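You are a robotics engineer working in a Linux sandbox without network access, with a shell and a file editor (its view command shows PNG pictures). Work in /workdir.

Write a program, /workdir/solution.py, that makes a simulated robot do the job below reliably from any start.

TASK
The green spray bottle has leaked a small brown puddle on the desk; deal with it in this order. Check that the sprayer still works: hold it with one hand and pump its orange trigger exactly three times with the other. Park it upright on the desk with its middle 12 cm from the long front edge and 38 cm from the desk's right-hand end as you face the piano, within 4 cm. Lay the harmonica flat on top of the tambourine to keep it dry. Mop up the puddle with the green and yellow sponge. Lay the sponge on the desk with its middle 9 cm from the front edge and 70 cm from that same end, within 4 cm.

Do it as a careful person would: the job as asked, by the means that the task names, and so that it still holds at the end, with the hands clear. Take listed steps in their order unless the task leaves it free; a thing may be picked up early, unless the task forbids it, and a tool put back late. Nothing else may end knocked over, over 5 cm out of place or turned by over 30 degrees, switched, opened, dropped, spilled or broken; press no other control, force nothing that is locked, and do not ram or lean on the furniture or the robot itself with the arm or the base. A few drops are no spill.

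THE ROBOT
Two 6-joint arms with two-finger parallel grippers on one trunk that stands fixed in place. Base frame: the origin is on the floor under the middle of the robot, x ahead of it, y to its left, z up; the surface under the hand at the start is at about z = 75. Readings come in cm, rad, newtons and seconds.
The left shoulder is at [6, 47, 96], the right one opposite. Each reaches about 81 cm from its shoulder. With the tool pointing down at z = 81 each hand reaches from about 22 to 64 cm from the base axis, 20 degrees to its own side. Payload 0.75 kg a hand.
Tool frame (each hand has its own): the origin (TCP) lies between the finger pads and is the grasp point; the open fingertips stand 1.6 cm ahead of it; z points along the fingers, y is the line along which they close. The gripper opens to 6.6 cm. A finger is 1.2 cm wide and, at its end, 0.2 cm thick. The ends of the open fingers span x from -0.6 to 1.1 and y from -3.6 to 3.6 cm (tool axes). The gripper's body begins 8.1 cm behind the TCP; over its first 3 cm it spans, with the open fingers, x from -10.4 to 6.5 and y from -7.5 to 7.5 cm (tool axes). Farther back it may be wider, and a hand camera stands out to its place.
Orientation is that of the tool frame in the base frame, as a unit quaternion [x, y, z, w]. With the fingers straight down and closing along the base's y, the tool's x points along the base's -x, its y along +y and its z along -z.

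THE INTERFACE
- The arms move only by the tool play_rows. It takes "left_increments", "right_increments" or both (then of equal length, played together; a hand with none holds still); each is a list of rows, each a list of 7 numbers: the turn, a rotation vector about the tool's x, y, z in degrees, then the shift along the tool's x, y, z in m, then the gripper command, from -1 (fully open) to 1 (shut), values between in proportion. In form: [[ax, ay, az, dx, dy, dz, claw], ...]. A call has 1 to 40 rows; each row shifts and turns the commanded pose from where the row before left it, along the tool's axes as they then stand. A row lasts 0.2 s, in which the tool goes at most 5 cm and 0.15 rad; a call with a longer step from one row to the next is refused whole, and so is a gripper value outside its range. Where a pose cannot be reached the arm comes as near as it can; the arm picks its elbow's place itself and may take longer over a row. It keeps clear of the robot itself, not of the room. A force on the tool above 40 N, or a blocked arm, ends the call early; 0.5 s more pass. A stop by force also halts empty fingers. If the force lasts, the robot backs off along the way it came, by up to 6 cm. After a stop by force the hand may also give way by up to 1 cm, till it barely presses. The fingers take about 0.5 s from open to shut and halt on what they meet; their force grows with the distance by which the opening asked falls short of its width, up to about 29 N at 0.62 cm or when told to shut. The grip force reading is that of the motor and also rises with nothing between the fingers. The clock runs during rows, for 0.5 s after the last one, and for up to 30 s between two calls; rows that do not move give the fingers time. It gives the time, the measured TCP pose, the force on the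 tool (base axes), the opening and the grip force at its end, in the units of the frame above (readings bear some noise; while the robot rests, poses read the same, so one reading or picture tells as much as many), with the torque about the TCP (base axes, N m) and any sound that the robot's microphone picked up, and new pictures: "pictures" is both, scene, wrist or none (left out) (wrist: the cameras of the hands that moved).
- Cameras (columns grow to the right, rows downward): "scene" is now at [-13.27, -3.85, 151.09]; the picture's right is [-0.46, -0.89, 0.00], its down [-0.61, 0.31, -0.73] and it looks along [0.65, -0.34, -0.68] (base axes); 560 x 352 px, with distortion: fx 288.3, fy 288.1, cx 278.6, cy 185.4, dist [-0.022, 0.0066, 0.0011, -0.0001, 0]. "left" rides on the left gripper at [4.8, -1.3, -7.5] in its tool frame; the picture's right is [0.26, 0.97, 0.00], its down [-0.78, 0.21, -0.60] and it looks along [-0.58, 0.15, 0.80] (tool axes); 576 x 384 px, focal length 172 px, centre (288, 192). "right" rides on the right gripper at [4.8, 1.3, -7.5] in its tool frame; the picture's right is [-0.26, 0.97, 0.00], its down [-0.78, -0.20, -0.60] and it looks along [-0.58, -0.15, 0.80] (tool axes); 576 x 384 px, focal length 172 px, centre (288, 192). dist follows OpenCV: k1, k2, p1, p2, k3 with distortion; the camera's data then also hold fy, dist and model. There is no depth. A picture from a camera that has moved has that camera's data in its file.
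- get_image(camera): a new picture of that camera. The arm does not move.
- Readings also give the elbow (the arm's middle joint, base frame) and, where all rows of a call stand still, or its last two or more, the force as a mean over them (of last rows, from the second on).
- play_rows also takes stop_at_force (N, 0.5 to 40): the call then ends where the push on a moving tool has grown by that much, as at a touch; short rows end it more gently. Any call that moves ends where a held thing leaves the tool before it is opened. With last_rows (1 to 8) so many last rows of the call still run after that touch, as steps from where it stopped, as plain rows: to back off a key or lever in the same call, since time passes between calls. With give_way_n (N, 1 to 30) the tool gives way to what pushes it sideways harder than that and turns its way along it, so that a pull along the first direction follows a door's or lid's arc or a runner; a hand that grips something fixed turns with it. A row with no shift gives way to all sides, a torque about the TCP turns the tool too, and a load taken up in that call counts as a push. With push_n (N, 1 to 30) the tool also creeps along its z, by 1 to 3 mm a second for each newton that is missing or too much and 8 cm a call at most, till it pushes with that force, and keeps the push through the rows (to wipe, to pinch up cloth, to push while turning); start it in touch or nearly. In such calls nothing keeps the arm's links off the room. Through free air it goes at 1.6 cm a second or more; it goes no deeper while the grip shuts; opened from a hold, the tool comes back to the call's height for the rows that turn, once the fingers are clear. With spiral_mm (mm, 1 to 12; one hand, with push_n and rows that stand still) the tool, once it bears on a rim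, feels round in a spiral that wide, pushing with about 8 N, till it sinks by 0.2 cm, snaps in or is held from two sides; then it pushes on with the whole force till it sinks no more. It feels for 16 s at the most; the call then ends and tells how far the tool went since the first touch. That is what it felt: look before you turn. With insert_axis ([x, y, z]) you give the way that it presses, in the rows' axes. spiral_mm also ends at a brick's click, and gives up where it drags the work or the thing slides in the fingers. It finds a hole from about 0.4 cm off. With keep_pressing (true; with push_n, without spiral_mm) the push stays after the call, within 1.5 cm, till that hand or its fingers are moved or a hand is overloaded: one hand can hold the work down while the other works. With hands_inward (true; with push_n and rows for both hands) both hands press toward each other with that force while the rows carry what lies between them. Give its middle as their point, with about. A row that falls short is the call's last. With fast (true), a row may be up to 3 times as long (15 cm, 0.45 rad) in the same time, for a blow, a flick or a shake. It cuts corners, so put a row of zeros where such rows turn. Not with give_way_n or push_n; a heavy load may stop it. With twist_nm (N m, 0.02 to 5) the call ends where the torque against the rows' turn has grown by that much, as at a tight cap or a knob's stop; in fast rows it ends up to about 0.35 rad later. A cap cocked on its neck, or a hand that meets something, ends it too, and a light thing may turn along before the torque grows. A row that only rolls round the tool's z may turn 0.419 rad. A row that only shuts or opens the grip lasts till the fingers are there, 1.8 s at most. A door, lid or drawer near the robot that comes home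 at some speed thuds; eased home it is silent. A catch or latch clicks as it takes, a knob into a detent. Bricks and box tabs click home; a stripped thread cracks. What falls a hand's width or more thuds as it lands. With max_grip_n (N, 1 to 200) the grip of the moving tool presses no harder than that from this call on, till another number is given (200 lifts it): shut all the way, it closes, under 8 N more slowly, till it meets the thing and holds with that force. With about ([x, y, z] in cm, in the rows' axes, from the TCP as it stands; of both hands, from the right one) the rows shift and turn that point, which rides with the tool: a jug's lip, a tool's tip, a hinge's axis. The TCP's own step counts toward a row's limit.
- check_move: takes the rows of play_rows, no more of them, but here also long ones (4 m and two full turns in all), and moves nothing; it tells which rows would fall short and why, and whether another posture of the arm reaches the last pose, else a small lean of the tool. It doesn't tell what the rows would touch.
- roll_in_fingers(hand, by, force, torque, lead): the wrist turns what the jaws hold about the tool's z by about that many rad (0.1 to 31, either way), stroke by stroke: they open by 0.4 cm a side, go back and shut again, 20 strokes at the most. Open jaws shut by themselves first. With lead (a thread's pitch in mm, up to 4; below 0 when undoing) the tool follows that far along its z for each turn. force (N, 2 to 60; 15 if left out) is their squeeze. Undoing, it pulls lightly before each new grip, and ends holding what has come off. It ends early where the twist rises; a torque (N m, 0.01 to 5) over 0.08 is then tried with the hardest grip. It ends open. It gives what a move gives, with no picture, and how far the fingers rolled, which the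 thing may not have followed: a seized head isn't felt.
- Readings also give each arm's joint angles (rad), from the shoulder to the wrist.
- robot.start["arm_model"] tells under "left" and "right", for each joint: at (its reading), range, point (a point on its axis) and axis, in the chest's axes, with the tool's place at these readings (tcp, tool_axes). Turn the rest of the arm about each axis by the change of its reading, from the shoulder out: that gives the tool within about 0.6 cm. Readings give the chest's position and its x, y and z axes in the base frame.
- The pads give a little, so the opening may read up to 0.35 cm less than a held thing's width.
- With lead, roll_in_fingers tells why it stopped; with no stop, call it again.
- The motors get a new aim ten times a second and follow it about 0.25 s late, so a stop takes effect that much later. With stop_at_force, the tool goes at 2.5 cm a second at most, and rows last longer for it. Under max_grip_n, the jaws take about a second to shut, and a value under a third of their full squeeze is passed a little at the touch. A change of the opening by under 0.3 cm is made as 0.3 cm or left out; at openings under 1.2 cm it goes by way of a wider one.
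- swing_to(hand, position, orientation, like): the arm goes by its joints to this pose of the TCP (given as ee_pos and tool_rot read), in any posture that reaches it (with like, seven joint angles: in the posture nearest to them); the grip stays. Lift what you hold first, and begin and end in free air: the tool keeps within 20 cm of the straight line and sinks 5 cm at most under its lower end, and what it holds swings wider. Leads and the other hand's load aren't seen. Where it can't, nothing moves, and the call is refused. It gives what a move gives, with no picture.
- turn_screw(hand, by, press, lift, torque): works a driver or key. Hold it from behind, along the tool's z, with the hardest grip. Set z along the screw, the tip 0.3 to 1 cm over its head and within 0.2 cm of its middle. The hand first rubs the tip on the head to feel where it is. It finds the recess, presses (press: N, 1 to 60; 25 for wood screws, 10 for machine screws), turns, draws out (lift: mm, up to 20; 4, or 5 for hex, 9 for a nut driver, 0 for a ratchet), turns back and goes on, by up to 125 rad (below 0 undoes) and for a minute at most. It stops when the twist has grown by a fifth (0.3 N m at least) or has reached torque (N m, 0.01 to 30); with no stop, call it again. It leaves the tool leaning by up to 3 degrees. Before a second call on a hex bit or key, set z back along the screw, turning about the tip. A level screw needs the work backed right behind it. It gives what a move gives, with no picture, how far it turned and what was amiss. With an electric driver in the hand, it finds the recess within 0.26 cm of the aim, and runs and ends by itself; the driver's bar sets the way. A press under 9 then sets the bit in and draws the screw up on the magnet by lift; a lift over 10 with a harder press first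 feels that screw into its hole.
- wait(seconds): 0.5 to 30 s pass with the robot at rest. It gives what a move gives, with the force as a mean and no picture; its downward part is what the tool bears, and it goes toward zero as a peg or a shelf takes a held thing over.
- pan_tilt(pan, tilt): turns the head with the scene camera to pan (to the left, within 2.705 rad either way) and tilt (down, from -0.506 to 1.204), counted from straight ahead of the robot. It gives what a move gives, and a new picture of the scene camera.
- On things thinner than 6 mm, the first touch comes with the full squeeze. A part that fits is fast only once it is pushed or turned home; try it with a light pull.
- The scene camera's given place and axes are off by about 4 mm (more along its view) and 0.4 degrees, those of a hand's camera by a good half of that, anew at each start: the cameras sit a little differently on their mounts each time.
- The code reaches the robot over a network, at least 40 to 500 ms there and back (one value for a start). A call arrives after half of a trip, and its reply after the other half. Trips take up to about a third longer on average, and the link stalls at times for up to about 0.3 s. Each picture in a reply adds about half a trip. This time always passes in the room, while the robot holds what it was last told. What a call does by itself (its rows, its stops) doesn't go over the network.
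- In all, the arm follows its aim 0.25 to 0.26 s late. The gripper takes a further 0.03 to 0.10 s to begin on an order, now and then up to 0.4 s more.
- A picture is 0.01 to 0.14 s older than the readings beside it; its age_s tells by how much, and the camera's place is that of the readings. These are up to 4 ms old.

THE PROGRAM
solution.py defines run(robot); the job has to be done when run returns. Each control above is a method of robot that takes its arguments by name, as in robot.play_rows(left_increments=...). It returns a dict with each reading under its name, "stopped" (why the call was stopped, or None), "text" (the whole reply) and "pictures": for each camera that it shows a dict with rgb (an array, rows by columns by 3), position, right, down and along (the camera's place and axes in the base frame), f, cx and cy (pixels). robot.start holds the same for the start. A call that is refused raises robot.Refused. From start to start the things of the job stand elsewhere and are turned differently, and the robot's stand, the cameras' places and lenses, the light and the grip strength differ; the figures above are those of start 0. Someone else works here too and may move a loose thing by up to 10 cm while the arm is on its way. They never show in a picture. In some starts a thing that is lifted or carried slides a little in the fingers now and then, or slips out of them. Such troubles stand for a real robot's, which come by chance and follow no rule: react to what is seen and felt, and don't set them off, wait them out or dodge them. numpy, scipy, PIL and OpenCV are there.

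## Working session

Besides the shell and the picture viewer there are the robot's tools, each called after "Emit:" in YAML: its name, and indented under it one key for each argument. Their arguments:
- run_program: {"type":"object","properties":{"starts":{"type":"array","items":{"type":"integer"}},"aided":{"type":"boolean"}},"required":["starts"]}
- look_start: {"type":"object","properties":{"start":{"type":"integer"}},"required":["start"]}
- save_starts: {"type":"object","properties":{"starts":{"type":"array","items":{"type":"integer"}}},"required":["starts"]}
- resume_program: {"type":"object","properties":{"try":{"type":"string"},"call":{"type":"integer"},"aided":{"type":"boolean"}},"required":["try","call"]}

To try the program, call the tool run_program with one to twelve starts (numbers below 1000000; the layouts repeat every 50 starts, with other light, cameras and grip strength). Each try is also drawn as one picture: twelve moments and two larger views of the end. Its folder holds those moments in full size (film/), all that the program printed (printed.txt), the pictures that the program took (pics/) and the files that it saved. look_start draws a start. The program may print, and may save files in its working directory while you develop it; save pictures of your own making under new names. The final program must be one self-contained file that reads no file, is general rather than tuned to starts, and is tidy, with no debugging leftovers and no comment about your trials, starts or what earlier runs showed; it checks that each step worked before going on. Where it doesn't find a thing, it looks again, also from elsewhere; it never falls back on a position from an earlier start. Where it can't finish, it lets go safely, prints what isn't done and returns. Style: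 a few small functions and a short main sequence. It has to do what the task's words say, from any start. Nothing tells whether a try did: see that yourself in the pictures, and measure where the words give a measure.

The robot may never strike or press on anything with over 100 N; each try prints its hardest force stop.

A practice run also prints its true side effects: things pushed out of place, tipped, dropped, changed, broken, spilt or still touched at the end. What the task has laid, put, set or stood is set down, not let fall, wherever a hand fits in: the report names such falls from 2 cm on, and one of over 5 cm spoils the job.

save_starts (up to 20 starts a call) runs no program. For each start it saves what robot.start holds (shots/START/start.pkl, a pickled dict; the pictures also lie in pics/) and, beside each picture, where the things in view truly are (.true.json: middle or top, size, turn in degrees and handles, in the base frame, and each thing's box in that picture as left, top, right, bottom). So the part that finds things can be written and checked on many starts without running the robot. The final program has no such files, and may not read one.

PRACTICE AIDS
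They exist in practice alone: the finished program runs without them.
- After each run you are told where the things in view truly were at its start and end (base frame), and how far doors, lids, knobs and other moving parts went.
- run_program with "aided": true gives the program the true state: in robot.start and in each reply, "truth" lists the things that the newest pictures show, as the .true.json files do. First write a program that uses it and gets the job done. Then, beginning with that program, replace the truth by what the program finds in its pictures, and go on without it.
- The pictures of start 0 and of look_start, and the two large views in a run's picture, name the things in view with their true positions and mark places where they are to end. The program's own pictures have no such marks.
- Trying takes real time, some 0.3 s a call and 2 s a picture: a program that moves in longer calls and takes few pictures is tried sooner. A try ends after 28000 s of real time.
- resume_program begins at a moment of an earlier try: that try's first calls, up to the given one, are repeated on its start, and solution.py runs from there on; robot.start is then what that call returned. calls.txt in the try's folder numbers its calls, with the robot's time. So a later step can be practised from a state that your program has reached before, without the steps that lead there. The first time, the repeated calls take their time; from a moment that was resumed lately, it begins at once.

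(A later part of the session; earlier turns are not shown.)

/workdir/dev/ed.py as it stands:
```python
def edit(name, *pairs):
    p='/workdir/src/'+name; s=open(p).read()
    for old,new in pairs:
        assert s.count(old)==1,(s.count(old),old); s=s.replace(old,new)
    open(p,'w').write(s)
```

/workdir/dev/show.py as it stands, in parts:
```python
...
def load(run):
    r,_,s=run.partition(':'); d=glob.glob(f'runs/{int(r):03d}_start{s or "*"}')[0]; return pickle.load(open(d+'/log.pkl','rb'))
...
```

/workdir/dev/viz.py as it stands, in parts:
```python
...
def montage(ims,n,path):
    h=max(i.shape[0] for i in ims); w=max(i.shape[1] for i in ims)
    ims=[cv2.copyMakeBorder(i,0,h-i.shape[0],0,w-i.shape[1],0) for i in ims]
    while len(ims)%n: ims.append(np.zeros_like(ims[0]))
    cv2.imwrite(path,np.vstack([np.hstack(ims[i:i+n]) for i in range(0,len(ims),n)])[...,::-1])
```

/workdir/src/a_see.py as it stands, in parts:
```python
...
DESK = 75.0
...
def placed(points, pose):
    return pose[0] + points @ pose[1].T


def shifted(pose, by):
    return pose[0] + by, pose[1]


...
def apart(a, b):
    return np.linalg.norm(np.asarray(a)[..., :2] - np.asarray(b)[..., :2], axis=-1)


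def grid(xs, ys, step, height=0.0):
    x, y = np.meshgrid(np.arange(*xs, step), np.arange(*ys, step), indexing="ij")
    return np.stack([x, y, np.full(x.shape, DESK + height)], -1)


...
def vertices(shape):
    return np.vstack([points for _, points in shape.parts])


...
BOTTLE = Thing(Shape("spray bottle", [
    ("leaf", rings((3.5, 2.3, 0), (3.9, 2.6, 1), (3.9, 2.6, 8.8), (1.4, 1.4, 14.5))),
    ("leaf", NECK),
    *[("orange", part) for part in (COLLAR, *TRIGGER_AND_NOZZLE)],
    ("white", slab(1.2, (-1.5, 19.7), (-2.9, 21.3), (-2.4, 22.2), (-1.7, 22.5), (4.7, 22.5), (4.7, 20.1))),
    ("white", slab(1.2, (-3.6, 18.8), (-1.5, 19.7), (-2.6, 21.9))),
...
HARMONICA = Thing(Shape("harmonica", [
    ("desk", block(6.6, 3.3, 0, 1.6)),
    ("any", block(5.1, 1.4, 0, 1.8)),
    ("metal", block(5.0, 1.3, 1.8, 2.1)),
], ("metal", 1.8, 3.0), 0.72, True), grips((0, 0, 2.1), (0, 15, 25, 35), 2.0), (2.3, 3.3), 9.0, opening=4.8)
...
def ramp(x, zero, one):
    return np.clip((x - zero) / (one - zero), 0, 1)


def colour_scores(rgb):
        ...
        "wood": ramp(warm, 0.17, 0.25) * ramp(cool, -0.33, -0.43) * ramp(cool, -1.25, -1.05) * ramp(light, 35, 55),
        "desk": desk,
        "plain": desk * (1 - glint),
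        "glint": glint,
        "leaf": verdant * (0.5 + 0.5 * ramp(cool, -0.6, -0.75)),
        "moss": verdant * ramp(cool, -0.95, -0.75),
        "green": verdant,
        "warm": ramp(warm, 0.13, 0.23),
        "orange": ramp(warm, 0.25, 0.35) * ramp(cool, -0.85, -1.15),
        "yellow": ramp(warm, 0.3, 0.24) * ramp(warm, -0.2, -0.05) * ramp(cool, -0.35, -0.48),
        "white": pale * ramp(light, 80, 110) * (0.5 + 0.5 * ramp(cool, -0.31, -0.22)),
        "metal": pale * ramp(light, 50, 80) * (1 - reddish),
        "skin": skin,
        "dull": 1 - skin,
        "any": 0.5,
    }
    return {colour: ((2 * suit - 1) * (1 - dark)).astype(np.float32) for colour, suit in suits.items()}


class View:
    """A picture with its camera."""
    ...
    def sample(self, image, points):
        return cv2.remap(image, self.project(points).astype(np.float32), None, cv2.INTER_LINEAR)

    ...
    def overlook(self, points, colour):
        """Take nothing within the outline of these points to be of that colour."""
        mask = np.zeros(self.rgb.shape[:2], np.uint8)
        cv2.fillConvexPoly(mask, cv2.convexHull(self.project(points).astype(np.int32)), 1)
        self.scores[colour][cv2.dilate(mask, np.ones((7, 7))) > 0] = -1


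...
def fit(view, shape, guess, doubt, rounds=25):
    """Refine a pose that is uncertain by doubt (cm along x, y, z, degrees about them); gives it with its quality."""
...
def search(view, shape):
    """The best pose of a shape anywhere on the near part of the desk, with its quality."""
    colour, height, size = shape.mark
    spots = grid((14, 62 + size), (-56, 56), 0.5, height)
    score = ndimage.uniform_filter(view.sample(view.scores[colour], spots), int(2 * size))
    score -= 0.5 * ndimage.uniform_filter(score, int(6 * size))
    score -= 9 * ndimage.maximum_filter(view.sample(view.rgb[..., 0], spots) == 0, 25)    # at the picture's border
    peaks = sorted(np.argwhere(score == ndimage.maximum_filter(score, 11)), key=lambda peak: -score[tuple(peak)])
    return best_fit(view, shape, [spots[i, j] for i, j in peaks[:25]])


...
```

```bash
cd /workdir; cat > dev/hq2.py <<'E'
import sys,pickle; sys.path[:0]=['dev','src']
import numpy as np, cv2, a_see as S
from viz import montage
data=pickle.load(open('tmp/hq.pkl','rb'))
good=sorted([x for x in data if x['q']>0.6],key=lambda x:x['q'])
print([round(x['q'],2) for x in good])
ims=[]
seen=set()
for x in good:
    key=(x['run'],round(x['pose'][0][0]/5))
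    if key in seen: continue
    seen.add(key)
    v=S.View(x['pic']); g=S.placed(S.grid((-8,8),(-5,5),0.05)-[0,0,75-1.9],x['pose']).transpose(1,0,2)
    rgb=np.clip(v.sample(v.rgb,g)*1.2,0,255).astype(np.uint8)
    sc=np.dstack([v.sample(v.scores['desk'],g),v.sample(v.scores['metal'],g),v.sample(v.scores['metal'],g)])*127+127
    im=np.vstack([rgb,sc.astype(np.uint8)]); cv2.putText(im,'%s %.2f'%(x['run'],x['q']),(2,12),0,.45,(255,255,0)); ims.append(im)
    if len(ims)==8: break
montage(ims,4,'tmp/a.png')
E
python dev/hq2.py
```

```text
[np.float64(0.68), np.float64(0.69), np.float64(0.7), np.float64(0.7), np.float64(0.71), np.float64(0.71), np.float64(0.71), np.float64(0.71), np.float64(0.79), np.float64(0.8), np.float64(0.8), np.float64(0.8), np.float64(0.8), np.float64(0.8), np.float64(0.8), np.float64(0.8), np.float64(0.81), np.float64(0.81), np.float64(0.81), np.float64(0.81), np.float64(0.81), np.float64(0.82), np.float64(0.82), np.float64(0.82), np.float64(0.82), np.float64(0.82), np.float64(0.82), np.float64(0.82), np.float64(0.82), np.float64(0.82), np.float64(0.82), np.float64(0.82), np.float64(0.82), np.float64(0.82), np.float64(0.83), np.float64(0.83), np.float64(0.83), np.float64(0.83), np.float64(0.83), np.float64(0.83), np.float64(0.83), np.float64(0.83), np.float64(0.84), np.float64(0.84), np.float64(0.84), np.float64(0.84), np.float64(0.84), np.float64(0.84), np.float64(0.84), np.float64(0.84), np.float64(0.84), np.float64(0.84), np.float64(0.84), np.float64(0.84), np.float64(0.84), np.float64(0.84), np.float64(0.85), np.float64(0.85), np.float64(0.85), np.float64(0.85), np.float64(0.85), np.float64(0.85), np.float64(0.85), np.float64(0.85), np.float64(0.85), np.float64(0.85), np.float64(0.85), np.float64(0.85), np.float64(0.85), np.float64(0.85), np.float64(0.85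), np.float64(0.85), np.float64(0.85), np.float64(0.85), np.float64(0.85), np.float64(0.85), np.float64(0.86), np.float64(0.86), np.float64(0.86), np.float64(0.86), np.float64(0.86), np.float64(0.86), np.float64(0.86), np.float64(0.87), np.float64(0.87), np.float64(0.87), np.float64(0.87), np.float64(0.87), np.float64(0.88), np.float64(0.88), np.float64(0.88), np.float64(0.88), np.float64(0.89), np.float64(0.89), np.float64(0.9), np.float64(0.9)]
```

View /workdir/tmp/a.png

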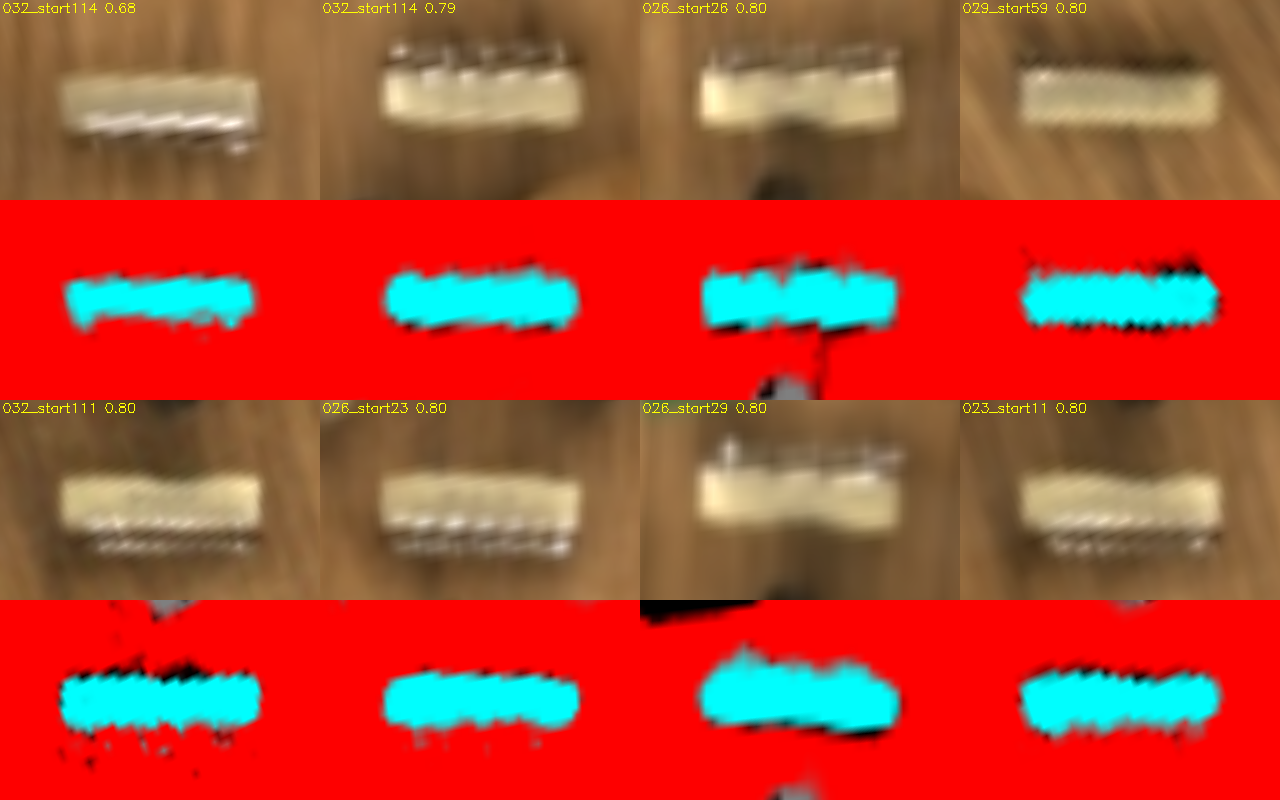

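```bash
cd /workdir; cat > dev/gq.py <<'E'
import glob,re,collections
import numpy as np
Q=collections.defaultdict(list)
for d in sorted(glob.glob('runs/029_*')+glob.glob('runs/03[0-9]_*')+glob.glob('runs/02[56]_*')):
    L=open(d+'/notes.txt').read().split('\n')
    calls={int(l.split()[0]):l.split()[3] for l in open(d+'/calls.txt') if l.strip() and l[0].isdigit()}
    idx=0
    for i,l in enumerate(L):
        m=re.search(r'\[(\d+) .*fit (\d+) (spray bottle|harmonica|sponge) \[.*q ([-\d.]+)',l)
        if not m or m.group(1)!=m.group(2) or calls.get(int(m.group(2)))!='get_image': continue
        first='reg' in L[i-1]
        nxt=L[i+1]
        if 'jaws' in nxt or 'approach' in nxt or 'settle' in nxt or 'moved' in nxt:
            Q[m.group(3),'first' if first else 'later','moved' if 'moved' in nxt else 'ok'].append((float(m.group(4)),d[5:]))
for k in sorted(Q): v=sorted(Q[k]); print(k,len(v),v[:6] if k[2]=='ok' else v,'median',v[len(v)//2][0])
E
python dev/gq.py; for s in 111 104 116; do echo == $s; grep -v "plan \|lens\|reg " runs/032_start$s/notes.txt | grep -B9 -A1 TROUBLE | cut -c1-170; done
```

```text
('harmonica', 'first', 'moved') 5 [(0.34, '032_start114'), (0.34, '032_start114'), (0.34, '032_start114'), (0.4, '032_start114'), (0.49, '032_start114')] median 0.34
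('harmonica', 'first', 'ok') 70 [(0.71, '029_start78'), (0.77, '029_start28'), (0.81, '029_start51'), (0.81, '030_start62'), (0.82, '026_start25'), (0.83, '026_start25')] median 0.88
('harmonica', 'later', 'moved') 2 [(0.17, '030_start115'), (0.32, '025_start20')] median 0.32
('harmonica', 'later', 'ok') 136 [(0.63, '029_start78'), (0.66, '029_start28'), (0.66, '029_start78'), (0.68, '029_start28'), (0.7, '030_start62'), (0.72, '026_start25')] median 0.84
('sponge', 'first', 'ok') 45 [(0.81, '029_start75'), (0.86, '025_start18'), (0.86, '025_start19'), (0.87, '032_start110'), (0.88, '029_start28'), (0.89, '029_start66')] median 0.93
('sponge', 'later', 'ok') 90 [(0.79, '029_start75'), (0.8, '029_start59'), (0.8, '029_start75'), (0.81, '029_start59'), (0.86, '025_start19'), (0.86, '029_start28')] median 0.95
('spray bottle', 'first', 'ok') 56 [(0.23, '026_start28'), (0.23, '026_start28'), (0.24, '026_start28'), (0.24, '026_start28'), (0.24, '026_start28'), (0.24, '026_start28')] median 0.55
('spray bottle', 'later', 'moved') 8 [(0.12, '026_start28'), (0.13, '026_start28'), (0.13, '026_start28'), (0.14, '026_start28'), (0.14, '026_start28'), (0.15, '026_start28'), (0.15, '026_start28'), (0.15, '026_start28')] median 0.14
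('spray bottle', 'later', 'ok') 96 [(0.09, '032_start105'), (0.15, '032_start105'), (0.18, '030_start65'), (0.21, '025_start9'), (0.22, '029_start65'), (0.22, '029_start78')] median 0.54
== 111
[104 225s]   approach r [42.79  1.16 81.36] miss [0.14 0.11 0.24] lag [-0.1 -0.1  0.1] F [-25. -22.   2.] w 4.76 0.20
[105 225s] fit 105 harmonica [42.23  3.43 75.  ] [-81.   0.   0.] q 0.91
[110 229s]   approach r [42.68  1.64 80.35] miss [-0.14 -0.18  0.05] lag [-0.5 -0.7 -2.8] F [-4. -4. -9.] w 4.76 0.00
[111 229s] fit 111 harmonica [42.19  3.45 75.  ] [-81.   0.   0.] q 0.85
[111 229s]   approach r [42.68  1.64 80.35] miss [-0.18 -0.17  0.05] lag [-0.5 -0.7 -2.8] F [-4. -4. -9.] w 4.76 0.00
[120 237s]   lower r [42.79  1.67 77.74] -> 0.64 lag [0.6 0.2 1.6] F [12.  6. 14.] w 4.64 0.00
[121 239s]   jaws r [43.17  1.71 77.7 ] -> None lag [1.  0.2 1.6] F [11.  7. 10.] w 2.76 32.60
[123 243s]   approach r [43.18  2.03 85.79] miss [ 0.11 -0.21  0.31] lag [-0.4 -0.4 -3.1] F [-4. -2. -9.] w 2.72 31.50
[124 244s] STOPPED stopped in row 5 (right hand): the force on the tool passed its limit at 40 N (the readings are from after the stop); the commanded pose is now the me
[124 244s] TROUBLE the right arm was held back
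[126 246s]   approach r [43.25  0.76 86.19] miss [ 0.13 -0.04 -0.09] lag [-0.3 -0.1 -2.4] F [27. 26. -4.] w 2.72 31.90
--
[149 290s] fit 149 harmonica [42.84  3.26 75.  ] [101.   0.   0.] q 0.92
[150 293s]   jaws r [43.5   0.71 84.44] -> None lag [-0.2 -0.3 -0.8] F [-26. -23.   1.] w 4.80 0.10
[151 294s]   approach r [43.36  1.84 82.12] miss [-0.13 -0.55 -0.52] lag [-0.  -0.3 -0.5] F [2. 2. 5.] w 4.80 0.10
[152 294s] fit 152 harmonica [42.64  3.44 75.  ] [101.   0.   0.] q 0.90
[153 295s]   approach r [43.12  1.57 80.47] miss [-0.09 -0.09 -0.07] lag [ 0.1 -0.2 -0.4] F [8. 6. 4.] w 4.80 0.10
[154 295s] fit 154 harmonica [42.56  3.43 75.  ] [101.   0.   0.] q 0.82
[154 295s]   approach r [43.12  1.57 80.47] miss [-0.17 -0.11 -0.07] lag [ 0.1 -0.2 -0.4] F [8. 6. 4.] w 4.80 0.10
[159 300s] STOPPED stopped in row 1 (right hand): the force on the tool passed its limit at 40 N (the readings are from after the stop); the commanded pose is now the me
[159 300s]   lower r [42.95  1.52 78.05] -> 0.95 lag [0. 0. 0.] F [8. 6. 1.] w 4.72 0.10
[159 300s] TROUBLE the right arm was held back
[160 302s]   nudge r [42.53  1.05 81.96] -> True lag [-0.4 -0.5 -2.1] F [  0.   0. -10.] w 4.80 0.00
== 104
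[82 198s]   approach r [42.79  3.19 80.71] miss [-0.31 -0.12 -0.31] lag [0.1 0.2 0.6] F [5. 5. 4.] w 4.79 0.10
[83 198s] fit 83 harmonica [42.47  5.06 75.  ] [90.  0.  0.] q 0.81
[84 199s]   approach r [42.5   3.05 80.3 ] miss [-0.03  0.01  0.1 ] lag [0.2 0.  0.2] F [6. 7. 3.] w 4.79 0.00
[89 204s]   lower r [42.49  3.12 77.13] -> 0.03 lag [0.3 0.2 0.7] F [5. 6. 5.] w 4.79 0.00
[90 206s]   jaws r [42.44  3.12 76.96] -> None lag [0.3 0.2 0.6] F [8. 8. 8.] w 2.71 32.60
[92 210s]   approach r [42.49  3.19 86.1 ] miss [-0.04 -0.07  0.  ] lag [-0.3 -0.5 -2.6] F [ 3.  4. -8.] w 2.71 32.00
[94 214s]   approach r [ 53.98 -11.5   85.73] miss [ 0.05 -0.02  0.37] lag [-0.6 -0.1 -2.3] F [ 9.  6. -6.] w 2.71 32.40
[95 214s] fit 95 tambourine [55.52 -8.68 75.  ] [43.  0.  0.] q 0.68
[101 220s]   lower r [ 54.14 -11.01  84.95] -> 3.85 lag [0.2 0.7 1.8] F [13. 12. 16.] w 2.71 32.60
[101 220s] TROUBLE the right arm was held back
[103 223s]   approach r [ 54.39 -11.17  85.94] miss [-0.13  0.22  0.16] lag [-0.1 -0.2 -0. ] F [-19. -12.  -2.] w 2.71 32.40
== 116
[77 199s]   approach r [ 34.57 -13.43  81.77] miss [-0.24 -0.06 -0.17] lag [ 0.4 -0.1  0.6] F [2. 2. 5.] w 4.76 0.00
[78 199s] fit 78 harmonica [ 36.6  -13.79  75.  ] [-7.  0.  0.] q 0.79
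[79 201s]   approach r [ 34.58 -13.49  80.37] miss [ 0.04 -0.07  0.03] lag [ 0.3 -0.2  0.6] F [-0. -0.  6.] w 4.76 0.10
[80 201s] fit 80 harmonica [ 36.69 -13.86  75.  ] [-7.  0.  0.] q 0.77
[80 201s]   approach r [ 34.58 -13.49  80.37] miss [ 0.13 -0.11  0.03] lag [ 0.3 -0.2  0.6] F [-0. -0.  6.] w 4.76 0.10
[84 205s]   lower r [ 34.69 -13.65  77.11] -> 0.01 lag [ 0.2 -0.1  0.5] F [-0.  1.  5.] w 4.76 0.10
[85 208s]   jaws r [ 34.84 -13.76  77.07] -> None lag [ 0.4 -0.2  0.5] F [-2. -2.  7.] w 2.73 33.00
[86 210s] STOPPED stopped in row 8 (right hand): the held thing left the tool; the commanded pose is now the measured one
[86 210s]   approach r [ 34.38 -14.21  83.07] miss [0.47 0.43 3.03] lag [0. 0. 0.] F [-2. -3.  0.] w 0.00 23.80
[86 210s] TROUBLE the harmonica is not in the hand
[87 211s]   relax r [ 34.23 -14.49  83.09] -> None lag [-0.2 -0.3 -0.7] F [-2. -3. -6.] w 0.00 23.90
```

```bash
cd /workdir; for s in 111 104; do echo == $s; grep "plan " runs/032_start$s/notes.txt | awk -F'[][ ]' '{l[$2]=$0} END{for(k in l) print l[k]}' | sort -t'[' -k2 -n | cut -c1-200; done; python - <<'E'
import sys,glob,pickle
exec(open('src/a_see.py').read()+open('src/b_arm.py').read())
np.set_printoptions(precision=1,suppress=True,linewidth=200)
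import collections
B=collections.defaultdict(list)
for d in sorted(glob.glob('runs/029_*')+glob.glob('runs/03[02]_*')):
    st,log,fits=pickle.load(open(d+'/log.pkl','rb'))
    for n,kw,r in log:
        if n!='play_rows': continue
        for side in ('left','right'):
            if side+'_increments' not in kw: continue
            sh=np.add(st["chest position"], st["arm_model"][side]["point"][1])
            p=np.array(r[side+'_ee_pos']); R=Rotation.from_quat(r[side+'_tool_rot']).as_matrix()
            span=np.linalg.norm(p-20*R[:,2]-sh)
            B[int(span)].append(np.linalg.norm(r[side+'_contact_force']))
for k in sorted(B):
    if k>=44: print(k,len(B[k]),np.percentile(B[k],[50,90,99,100]))
E
python dev/show.py r32:104 95n 83n
```

```text
== 111
[8 26s] plan right slack 8.23 grip [ 0.3  0.  20.7] z [-0.  0. -1.] camhigh -0.00 goal [ 32.5 -11.5  75. ] [-105.    0.    0.]
[58 131s] plan right slack 7.84 grip [ 0.3  0.  20.7] z [-0.  0. -1.] camhigh -0.00 goal [ 30.8  -27.14  75.  ] [-105.    0.    0.]
[72 152s] plan right slack 11.03 grip [ 0.3  0.  20.7] z [ 0.26  0.   -0.97] camhigh 0.26 goal [ 30.8  -27.14  75.  ] [-105.    0.    0.]
[100 203s] plan right slack 0.78 grip [2.  0.  2.1] z [-0.42  0.   -0.91] camhigh -0.42 goal [ 53.8  -15.29  79.8 ] [-135.    0.    0.]
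[147 274s] plan right slack 0.70 grip [-2.   0.   2.1] z [ 0.42  0.   -0.91] camhigh -0.42 goal [ 53.8  -15.27  79.8 ] [15.  0.  0.]
[163 311s] plan right slack -0.90 grip [-2.   0.   2.1] z [ 0.26  0.   -0.97] camhigh 0.26 goal [ 28.5  -10.25  75.  ] [-150.    0.    0.]
[199 394s] plan right slack 3.30 grip [2.  0.  2.1] z [-0.26  0.   -0.97] camhigh 0.26 goal [ 53.8  -15.27  79.8 ] [165.   0.   0.]
[236 457s] plan left slack 3.80 grip [3.74 2.24 2.6 ] z [-0.18 -0.18 -0.97] camhigh 0.26 goal [33.75 -0.59 75.  ] [45.  0.  0.]
[290 530s] plan left slack 0.47 grip [3.74 2.24 2.6 ] z [-0.18 -0.18 -0.97] camhigh 0.26 goal [27.5   3.75 75.  ] [-15.   0.   0.]
== 104
[8 26s] plan right slack 9.72 grip [ 0.3  0.  20.7] z [-0.26  0.   -0.97] camhigh -0.26 goal [ 32.5 -11.5  75. ] [-115.    0.    0.]
[57 139s] plan right slack 12.62 grip [ 0.3  0.  20.7] z [-0.26  0.   -0.97] camhigh -0.26 goal [ 31.2  -21.75  75.  ] [-120.    0.    0.]
[75 170s] plan right slack 0.93 grip [-2.   0.   2.1] z [ 0.42  0.   -0.91] camhigh 0.42 goal [54.54 -9.58 79.8 ] [75.  0.  0.]
[125 261s] plan right slack 0.87 grip [-2.   0.   2.1] z [ 0.42  0.   -0.91] camhigh -0.42 goal [54.53 -9.56 79.8 ] [45.  0.  0.]
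[159 329s] plan left slack 3.90 grip [-3.48 -1.98  2.6 ] z [-0. -0. -1.] camhigh -0.00 goal [34.16  5.29 75.  ] [60.  0.  0.]
[224 416s] plan left slack 2.46 grip [-3.48 -1.98  2.6 ] z [-0. -0. -1.] camhigh -0.00 goal [27.62  9.25 75.  ] [90.  0.  0.]
44 228 [ 9.2 17.5 22.7 25.9]
45 141 [12.8 20.2 23.2 25.2]
46 210 [10.1 20.4 23.  25.9]
47 225 [10.5 19.9 22.4 23.8]
48 245 [11.4 19.9 23.2 23.7]
49 244 [15.1 22.  25.  25.8]
50 355 [13.6 21.6 26.8 29.3]
51 444 [13.5 22.7 27.  29.2]
52 366 [15.8 23.9 28.9 33. ]
53 484 [14.1 23.9 27.6 28.7]
54 527 [11.7 24.5 27.  29.4]
55 445 [12.5 25.3 28.2 31.6]
56 207 [10.4 26.8 29.6 31. ]
57 94 [13.1 29.6 36.  37.5]
58 37 [10.5 32.6 39.  40.6]
59 4 [10.4 27.5 34.2 34.9]
60 2 [16.  27.7 30.4 30.7]
```

View /workdir/runs/032_start104/film.png

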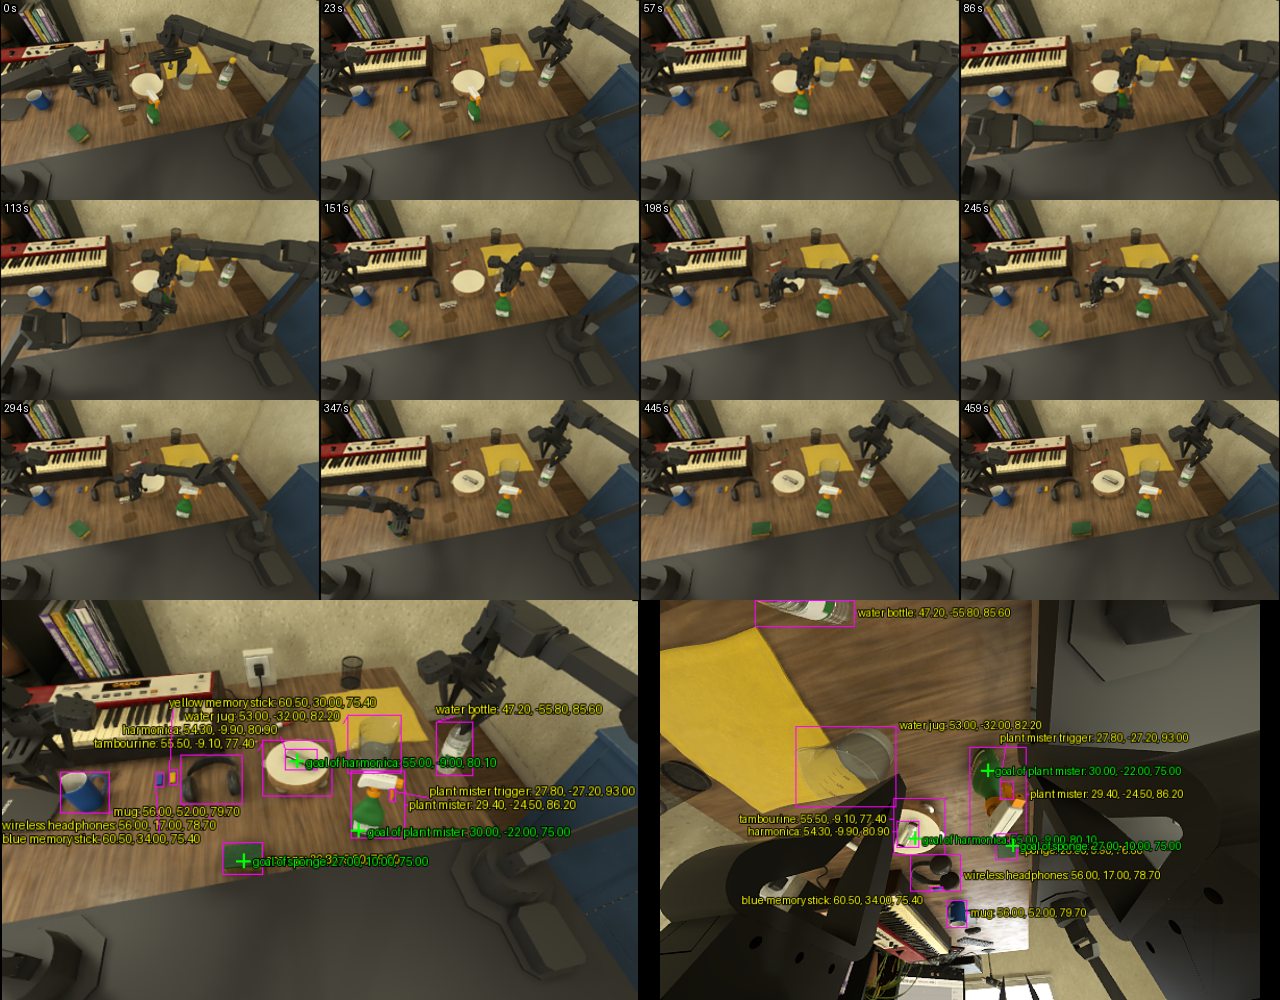

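```bash
cd /workdir; grep "fit .*spray bottle" runs/032_start105/notes.txt | sed -n 3,8p | cut -c1-120; grep "fit .*spray bottle" runs/030_start65/notes.txt | sed -n 3,8p | cut -c1-120; grep "fit .*spray bottle" runs/029_start78/notes.txt | sed -n 3,8p | cut -c1-120
```

```text
[8 27s] fit 8 spray bottle [ 29.41 -13.85  75.  ] [159.   0.   0.] q 0.54
[8 27s] fit 8 spray bottle [ 29.41 -13.85  75.  ] [159.   0.   0.] q 0.54
[10 40s] fit 10 spray bottle [ 29.77 -14.01  75.  ] [160.   0.   0.] q 0.38
[12 42s] fit 12 spray bottle [ 29.79 -14.02  75.  ] [159.   0.   0.] q 0.15
[14 44s] fit 14 spray bottle [ 29.82 -13.98  75.  ] [159.   0.   0.] q 0.09
[30 82s] fit 30 spray bottle [ 35.38 -11.23  75.48] [-110.   -1.    5.] q 0.35
[7 27s] fit 7 spray bottle [ 30.61 -13.72  75.  ] [138.   0.   0.] q 0.59
[7 27s] fit 7 spray bottle [ 30.61 -13.72  75.  ] [138.   0.   0.] q 0.59
[9 42s] fit 9 spray bottle [ 31.08 -13.98  75.  ] [138.   0.   0.] q 0.60
[11 44s] fit 11 spray bottle [ 31.08 -14.15  75.  ] [139.   0.   0.] q 0.23
[13 46s] fit 13 spray bottle [ 31.05 -14.14  75.  ] [139.   0.   0.] q 0.18
[28 87s] fit 28 spray bottle [ 34.79 -12.95  79.24] [-114.   -0.    3.] q 0.27
[9 29s] fit 9 spray bottle [ 20.17 -11.38  75.  ] [53.  0.  0.] q 0.54
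[9 29s] fit 9 spray bottle [ 20.17 -11.38  75.  ] [53.  0.  0.] q 0.54
[11 42s] fit 11 spray bottle [ 20.14 -11.63  75.  ] [54.  0.  0.] q 0.33
[13 44s] fit 13 spray bottle [ 20.12 -11.65  75.  ] [55.  0.  0.] q 0.29
[15 46s] fit 15 spray bottle [ 20.16 -11.68  75.  ] [55.  0.  0.] q 0.22
[30 88s] fit 30 spray bottle [ 34.33 -11.69  79.07] [-103.   -1.    2.] q 0.31
```

```bash
cd /workdir; python dev/show.py r32:105 10 14 r30:65 9 13
```

```text
(no output)
```

View /workdir/tmp/a.png

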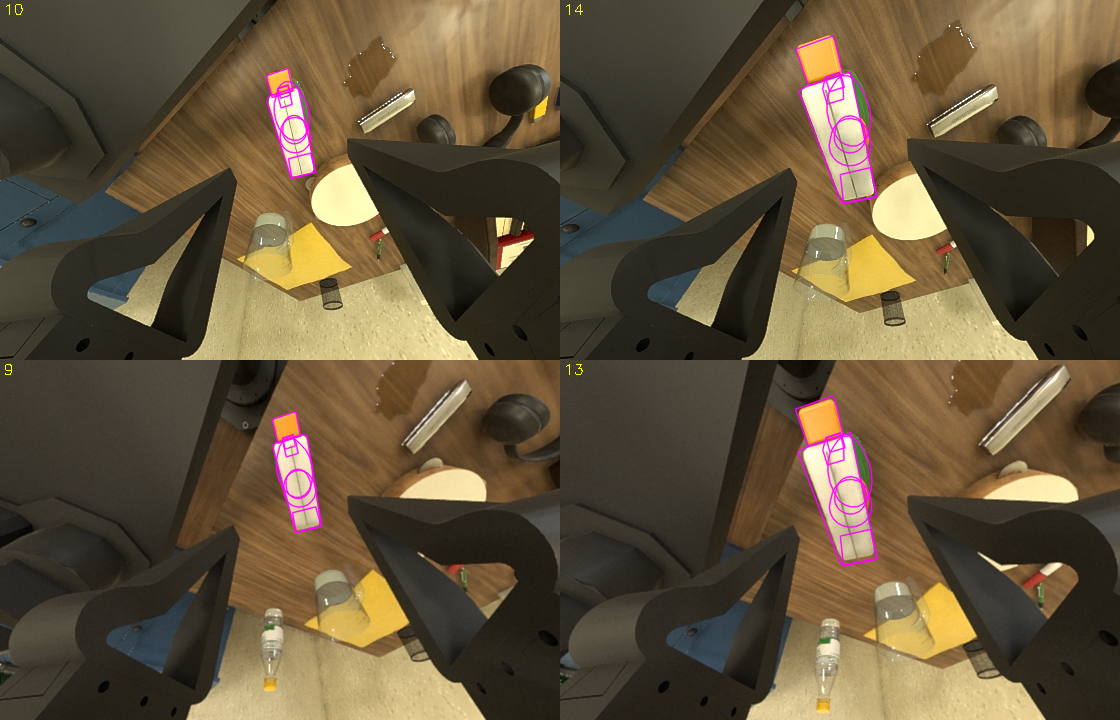

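```bash
cd /workdir; cat > dev/bq.py <<'E'
"""Collect the close looks of grasps."""
import sys,glob,pickle,re; sys.path[:0]=['dev','src']
import numpy as np
data=[]
for d in sorted(glob.glob('runs/029_*')+glob.glob('runs/03[02]_*')+glob.glob('runs/02[56]_*')):
    st,log,fits=pickle.load(open(d+'/log.pkl','rb'))
    n=0
    for call,name,o,a,g,(pose,q) in fits:
        pics=log[call][2].get('pictures') or {}
        side=[s for s in pics if s!='scene']
        if side and name in('spray bottle','harmonica','sponge') and np.linalg.norm((pose[0]-o)[:2])<18 and abs(pose[0][2]-75)<1e-6:
            n+=1
            if n<=12: data.append(dict(run=d[5:],call=call+1,pic=pics[side[0]],name=name,o=o,a=a,g=g,pose=pose,q=q))
pickle.dump(data,open('tmp/bq.pkl','wb')); print(len(data))
E
python dev/bq.py; python - <<'E'
import sys,pickle; sys.path[:0]=['dev','src']
import numpy as np, a_see as S
np.set_printoptions(precision=2,suppress=True,linewidth=200)
data=[x for x in pickle.load(open('tmp/bq.pkl','rb')) if x['name']=='spray bottle']
for x in sorted(data,key=lambda x:x['q'])[:60:4]:
    v=S.View(x['pic'],x['g']); v.origin,v.axes=x['o'],x['a']
    out=[]
    for pt in ([5.45,0,22],[3,0.5,22.5],[-1,0.5,22.5]):
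        c=v.sample(v.rgb,S.placed(np.array([[pt]]),x['pose']))[0,0]; l=np.log(c); out.append('%s %.2f %.2f'%(c.round(),l[0]-l[1],l[2]-l[1]))
    print(x['run'],x['call'],'%.2f'%x['q'],x['g'],*out)
E
```

```text
471
032_start105 14 0.09 [0.89 0.85 0.82] [227. 165.  70.] 0.32 -0.85 [209. 192. 151.] 0.09 -0.24 [173. 158. 119.] 0.09 -0.28
026_start28 20 0.15 [1.15 1.09 0.96] [238. 144.  36.] 0.51 -1.40 [206. 188. 143.] 0.09 -0.28 [251. 231. 177.] 0.08 -0.26
030_start65 13 0.18 [0.96 0.96 0.94] [246. 177.  78.] 0.33 -0.82 [239. 222. 180.] 0.08 -0.21 [210. 193. 153.] 0.08 -0.23
030_start65 11 0.23 [0.96 0.96 0.94] [247. 181.  77.] 0.31 -0.85 [241. 222. 180.] 0.08 -0.21 [203. 188. 147.] 0.08 -0.24
025_start9 12 0.24 [0.97 0.96 0.92] [246. 164.  77.] 0.41 -0.76 [228. 209. 167.] 0.09 -0.22 [212. 194. 153.] 0.09 -0.24
026_start28 18 0.28 [1.15 1.09 0.96] [290. 174.  35.] 0.51 -1.60 [282. 258. 197.] 0.09 -0.27 [293. 278. 218.] 0.06 -0.24
029_start78 13 0.29 [1.02 1.01 0.93] [220. 131.  32.] 0.52 -1.41 [195. 177. 133.] 0.10 -0.28 [241. 220. 166.] 0.09 -0.28
030_start115 15 0.33 [1.15 1.1  1.05] [294. 208.  85.] 0.34 -0.89 [280. 261. 213.] 0.07 -0.20 [214. 197. 157.] 0.08 -0.23
032_start113 14 0.36 [0.94 0.9  0.85] [177. 103.  17.] 0.55 -1.83 [171. 156. 121.] 0.09 -0.25 [209. 191. 149.] 0.09 -0.25
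032_start108 14 0.38 [1.15 1.12 1.07] [277. 181.  74.] 0.42 -0.89 [255. 234. 189.] 0.08 -0.21 [214. 197. 154.] 0.09 -0.24
026_start25 14 0.39 [1.12 1.11 1.04] [227. 132.  14.] 0.54 -2.22 [180. 164. 126.] 0.10 -0.26 [233. 213. 167.] 0.09 -0.24
030_start109 11 0.40 [0.89 0.87 0.85] [206. 128.  44.] 0.47 -1.07 [199. 182. 143.] 0.09 -0.24 [204. 187. 146.] 0.09 -0.25
026_start25 12 0.41 [1.12 1.11 1.04] [258. 155.  38.] 0.51 -1.42 [228. 209. 161.] 0.08 -0.26 [231. 214. 165.] 0.08 -0.26
029_start59 13 0.42 [1.11 1.   0.91] [204. 131.  56.] 0.44 -0.86 [181. 166. 132.] 0.09 -0.23 [177. 163. 129.] 0.08 -0.23
025_start22 15 0.45 [1.01 0.98 0.92] [194. 110.  15.] 0.57 -2.01 [177. 162. 126.] 0.09 -0.25 [239. 221. 176.] 0.08 -0.23
```

```bash
cd /workdir; python - <<'E'
import sys; sys.path.insert(0,'dev'); from ed import edit
edit('a_see.py',
('''"orange": ramp(warm, 0.25, 0.35) * ramp(cool, -0.85, -1.15),''','''"orange": ramp(warm, 0.24, 0.32) * ramp(cool - 0.35 * ramp(light, 170, 210), -0.85, -1.15),'''),
('''"metal": pale * ramp(light, 50, 80) * (1 - reddish),''','''"metal": pale * ramp(light, 50, 80) * (1 - reddish * (1 - glint)),'''),
('''    score -= 9 * ndimage.maximum_filter(view.sample(view.rgb[..., 0], spots) == 0, 25)    # at the picture's border
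''','''    score -= 9 * ndimage.maximum_filter(view.sample(view.rgb[..., 0], spots) == 0, 25)    # at the picture's border
    score -= 9 * (apart(spots, view.origin) > 1.4 * (view.origin[2] - DESK))    # seen from too low
'''))
E
cat > dev/bq2.py <<'E'
import sys,pickle; sys.path[:0]=['dev','src']
import numpy as np, a_see as S
from multiprocessing import Pool
SH={t.shape.name:t.shape for t in (S.BOTTLE,S.HARMONICA,S.SPONGE)}
def one(x):
    v=S.View(x['pic'],x['g']); v.origin,v.axes=x['o'],x['a']; sh=SH[x['name']]
    p,q=S.fit(v,sh,S.shifted(x['pose'],np.array([.3,-.3,0])),(.4,.4,0,0,0,2.4))
    a=x['call']*1.7; off=np.array([np.cos(a),np.sin(a),0])*(4+x['call']%6)
    p2,q2=S.fit(v,sh,S.shifted(x['pose'],off),(1,1,0,0,0,6))
    return x['name'],x['run'],x['call'],x['q'],q,S.apart(p[0],x['pose'][0]),q2,S.apart(p2[0],x['pose'][0]),S.apart(p2[0],x['pose'][0]+off)
data=pickle.load(open('tmp/bq.pkl','rb'))
data=[x for x in data if x['name'] in sys.argv[1:]]
R=Pool(2).map(one,data)
for n in sys.argv[1:]:
    r=[x for x in R if x[0]==n]
    print(n,len(r)); print(' lowest',[(x[1],x[2],'%.2f>%.2f'%x[3:5]) for x in sorted(r,key=lambda x:x[4])[:10]])
    print(' moved',[(x[1],x[2],'%.2f'%x[5]) for x in sorted(r,key=lambda x:-x[5])[:6]])
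    print(' wrong',[(x[1],x[2],'q%.2f err%.1f'%x[6:8]) for x in sorted([x for x in r if x[7]>0.7 and x[8]<3],key=lambda x:-x[6])[:10]])
E
time python dev/bq2.py "spray bottle" harmonica
```

```text
spray bottle 156
 lowest [('029_start78', 15, '0.22>0.26'), ('029_start78', 13, '0.29>0.32'), ('029_start28', 15, '0.28>0.33'), ('032_start106', 14, '0.30>0.33'), ('029_start28', 13, '0.29>0.34'), ('026_start28', 34, '0.13>0.35'), ('026_start28', 41, '0.14>0.36'), ('026_start28', 48, '0.14>0.37'), ('026_start28', 20, '0.15>0.37'), ('032_start106', 12, '0.34>0.37')]
 moved [('025_start9', 12, '0.11'), ('029_start28', 15, '0.09'), ('029_start28', 13, '0.09'), ('026_start28', 48, '0.09'), ('026_start28', 27, '0.08'), ('032_start116', 12, '0.08')]
 wrong [('025_start22', 11, 'q-0.09 err9.9'), ('029_start65', 9, 'q-0.10 err4.5'), ('025_start20', 11, 'q-0.12 err9.8'), ('026_start28', 27, 'q-0.18 err9.6'), ('025_start22', 15, 'q-0.21 err5.8'), ('030_start103', 107, 'q-0.22 err10.5'), ('030_start77', 15, 'q-0.28 err4.6'), ('026_start26', 12, 'q-0.29 err3.6'), ('032_start116', 12, 'q-0.30 err3.3'), ('029_start75', 13, 'q-0.31 err4.6')]
harmonica 207
 lowest [('030_start115', 120, '0.17>0.17'), ('025_start20', 80, '0.32>0.32'), ('032_start114', 180, '0.34>0.34'), ('032_start114', 161, '0.34>0.34'), ('032_start114', 171, '0.34>0.35'), ('032_start114', 144, '0.40>0.40'), ('032_start114', 152, '0.49>0.50'), ('029_start78', 86, '0.63>0.63'), ('029_start78', 84, '0.66>0.65'), ('029_start28', 89, '0.66>0.66')]
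 moved [('030_start109', 100, '0.44'), ('026_start25', 150, '0.43'), ('026_start25', 162, '0.43'), ('025_start9', 82, '0.42'), ('029_start59', 92, '0.39'), ('030_start115', 120, '0.32')]
 wrong [('026_start25', 150, 'q1.00 err3.9'), ('030_start71', 86, 'q0.53 err3.6'), ('026_start25', 97, 'q0.53 err3.5'), ('029_start51', 81, 'q0.48 err8.0'), ('029_start59', 92, 'q0.47 err8.5'), ('030_start62', 106, 'q0.47 err7.2'), ('030_start103', 146, 'q0.44 err5.2'), ('032_start101', 86, 'q0.41 err3.6'), ('032_start108', 79, 'q0.40 err7.3'), ('030_start109', 100, 'q0.39 err7.4')]
real	1m55.557s
user	3m46.908s
sys	0m0.550s
```

```bash
cd /workdir; cat > dev/hq3.py <<'E'
import sys,pickle,glob; sys.path[:0]=['dev','src']
import numpy as np, a_see as S
from multiprocessing import Pool
H=S.HARMONICA.shape
def one(d):
    st,log,fits=pickle.load(open(d+'/log.pkl','rb'))
    sc={i:l[2]['pictures']['scene'] for i,l in enumerate(log) if 'scene' in (l[2].get('pictures') or {})}
    out=[]
    def go(tag,v,call):
        bottle=[f[5][0] for f in fits if f[1]=='spray bottle' and f[0] in sc and f[0]<=call][-1]
        v.overlook(S.placed(S.vertices(S.BOTTLE.shape),bottle),'metal')
        p,q=S.search(v,H); out.append((tag,d[5:],round(float(q),2),p[0][:2].round().tolist()))
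        return p
    calls=sorted({f[0] for f in fits if f[1]=='harmonica' and f[0] in sc and f[5][1]>0.62})
    if not calls: return []
    truth=[f[5][0] for f in fits if f[1]=='harmonica' and f[0]==calls[0]][0]
    for c in {calls[0],calls[-1]}: go('true',S.View(sc[c]),c)
    c=max(sc); v=S.View(sc[c]); v.overlook(S.placed(S.vertices(H),[f[5][0] for f in fits if f[1]=='harmonica' and f[0] in sc][-1]),'metal'); go('false',v,c)
    for i,l in enumerate(log[:9]):
        for side,p in (l[2].get('pictures') or {}).items():
            if side!='scene':
                v=S.View(p,S.View(st['pictures'][side]).gain); v.overlook(S.placed(S.vertices(H),truth)+np.array([[2,2,0],[-2,2,0],[2,-2,0],[-2,-2,0]]).repeat(6,0),'metal') if 0 else 0
                pose=go('hand',v,i); t=out.pop(); out.append((('hand true ' if S.apart(pose[0],truth[0])<5 else 'hand false ')+side,)+t[1:])
    return out
R=sum(Pool(2).map(one,sorted(glob.glob('runs/029_*')+glob.glob('runs/03[02]_*')+glob.glob('runs/025_*'))),[])
for tag in sorted({r[0] for r in R}):
    r=sorted([x for x in R if x[0]==tag],key=lambda x:x[2],reverse='false' in tag)
    print(tag,len(r),[x[1:] for x in r[:7]],'median',r[len(r)//2][2])
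E
time python dev/hq3.py
```

```text
false 38 [('030_start103', 0.59, [53.0, -53.0]), ('030_start65', 0.58, [58.0, 23.0]), ('025_start18', 0.57, [52.0, 14.0]), ('025_start9', 0.57, [58.0, 25.0]), ('029_start65', 0.57, [52.0, -54.0]), ('030_start109', 0.57, [51.0, -54.0]), ('030_start71', 0.57, [57.0, 19.0])] median 0.55
hand false left 5 [('032_start105', 0.9, [42.0, -5.0]), ('025_start9', 0.89, [49.0, -0.0]), ('030_start109', 0.89, [48.0, -0.0]), ('029_start66', 0.47, [61.0, 42.0]), ('032_start116', 0.47, [61.0, 43.0])] median 0.89
hand false right 17 [('025_start20', 0.96, [54.0, -59.0]), ('025_start19', 0.95, [41.0, 6.0]), ('032_start108', 0.93, [38.0, 4.0]), ('032_start102', 0.92, [48.0, 10.0]), ('025_start9', 0.86, [46.0, -2.0]), ('030_start109', 0.86, [46.0, -3.0]), ('025_start21', 0.85, [52.0, -58.0])] median 0.79
hand true left 33 [('030_start62', 0.67, [49.0, 2.0]), ('029_start62', 0.68, [49.0, 2.0]), ('030_start71', 0.69, [48.0, 2.0]), ('025_start21', 0.7, [47.0, 2.0]), ('032_start110', 0.71, [43.0, -3.0]), ('025_start17', 0.74, [44.0, 4.0]), ('025_start18', 0.75, [43.0, 8.0])] median 0.83
hand true right 23 [('025_start0', 0.6, [47.0, -7.0]), ('032_start116', 0.72, [34.0, -13.0]), ('029_start66', 0.74, [34.0, -12.0]), ('029_start75', 0.79, [46.0, -13.0]), ('029_start78', 0.85, [39.0, -11.0]), ('029_start28', 0.86, [39.0, -11.0]), ('029_start65', 0.86, [45.0, 5.0])] median 0.9
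true 58 [('029_start51', 0.86, [46.0, -2.0]), ('025_start0', 0.87, [47.0, -4.0]), ('029_start53', 0.87, [42.0, -4.0]), ('029_start59', 0.87, [36.0, -7.0]), ('029_start75', 0.87, [43.0, -11.0]), ('030_start71', 0.87, [47.0, -0.0]), ('032_start111', 0.87, [37.0, -9.0])] median 0.89
real	3m21.123s
user	6m27.930s
sys	0m0.693s
```

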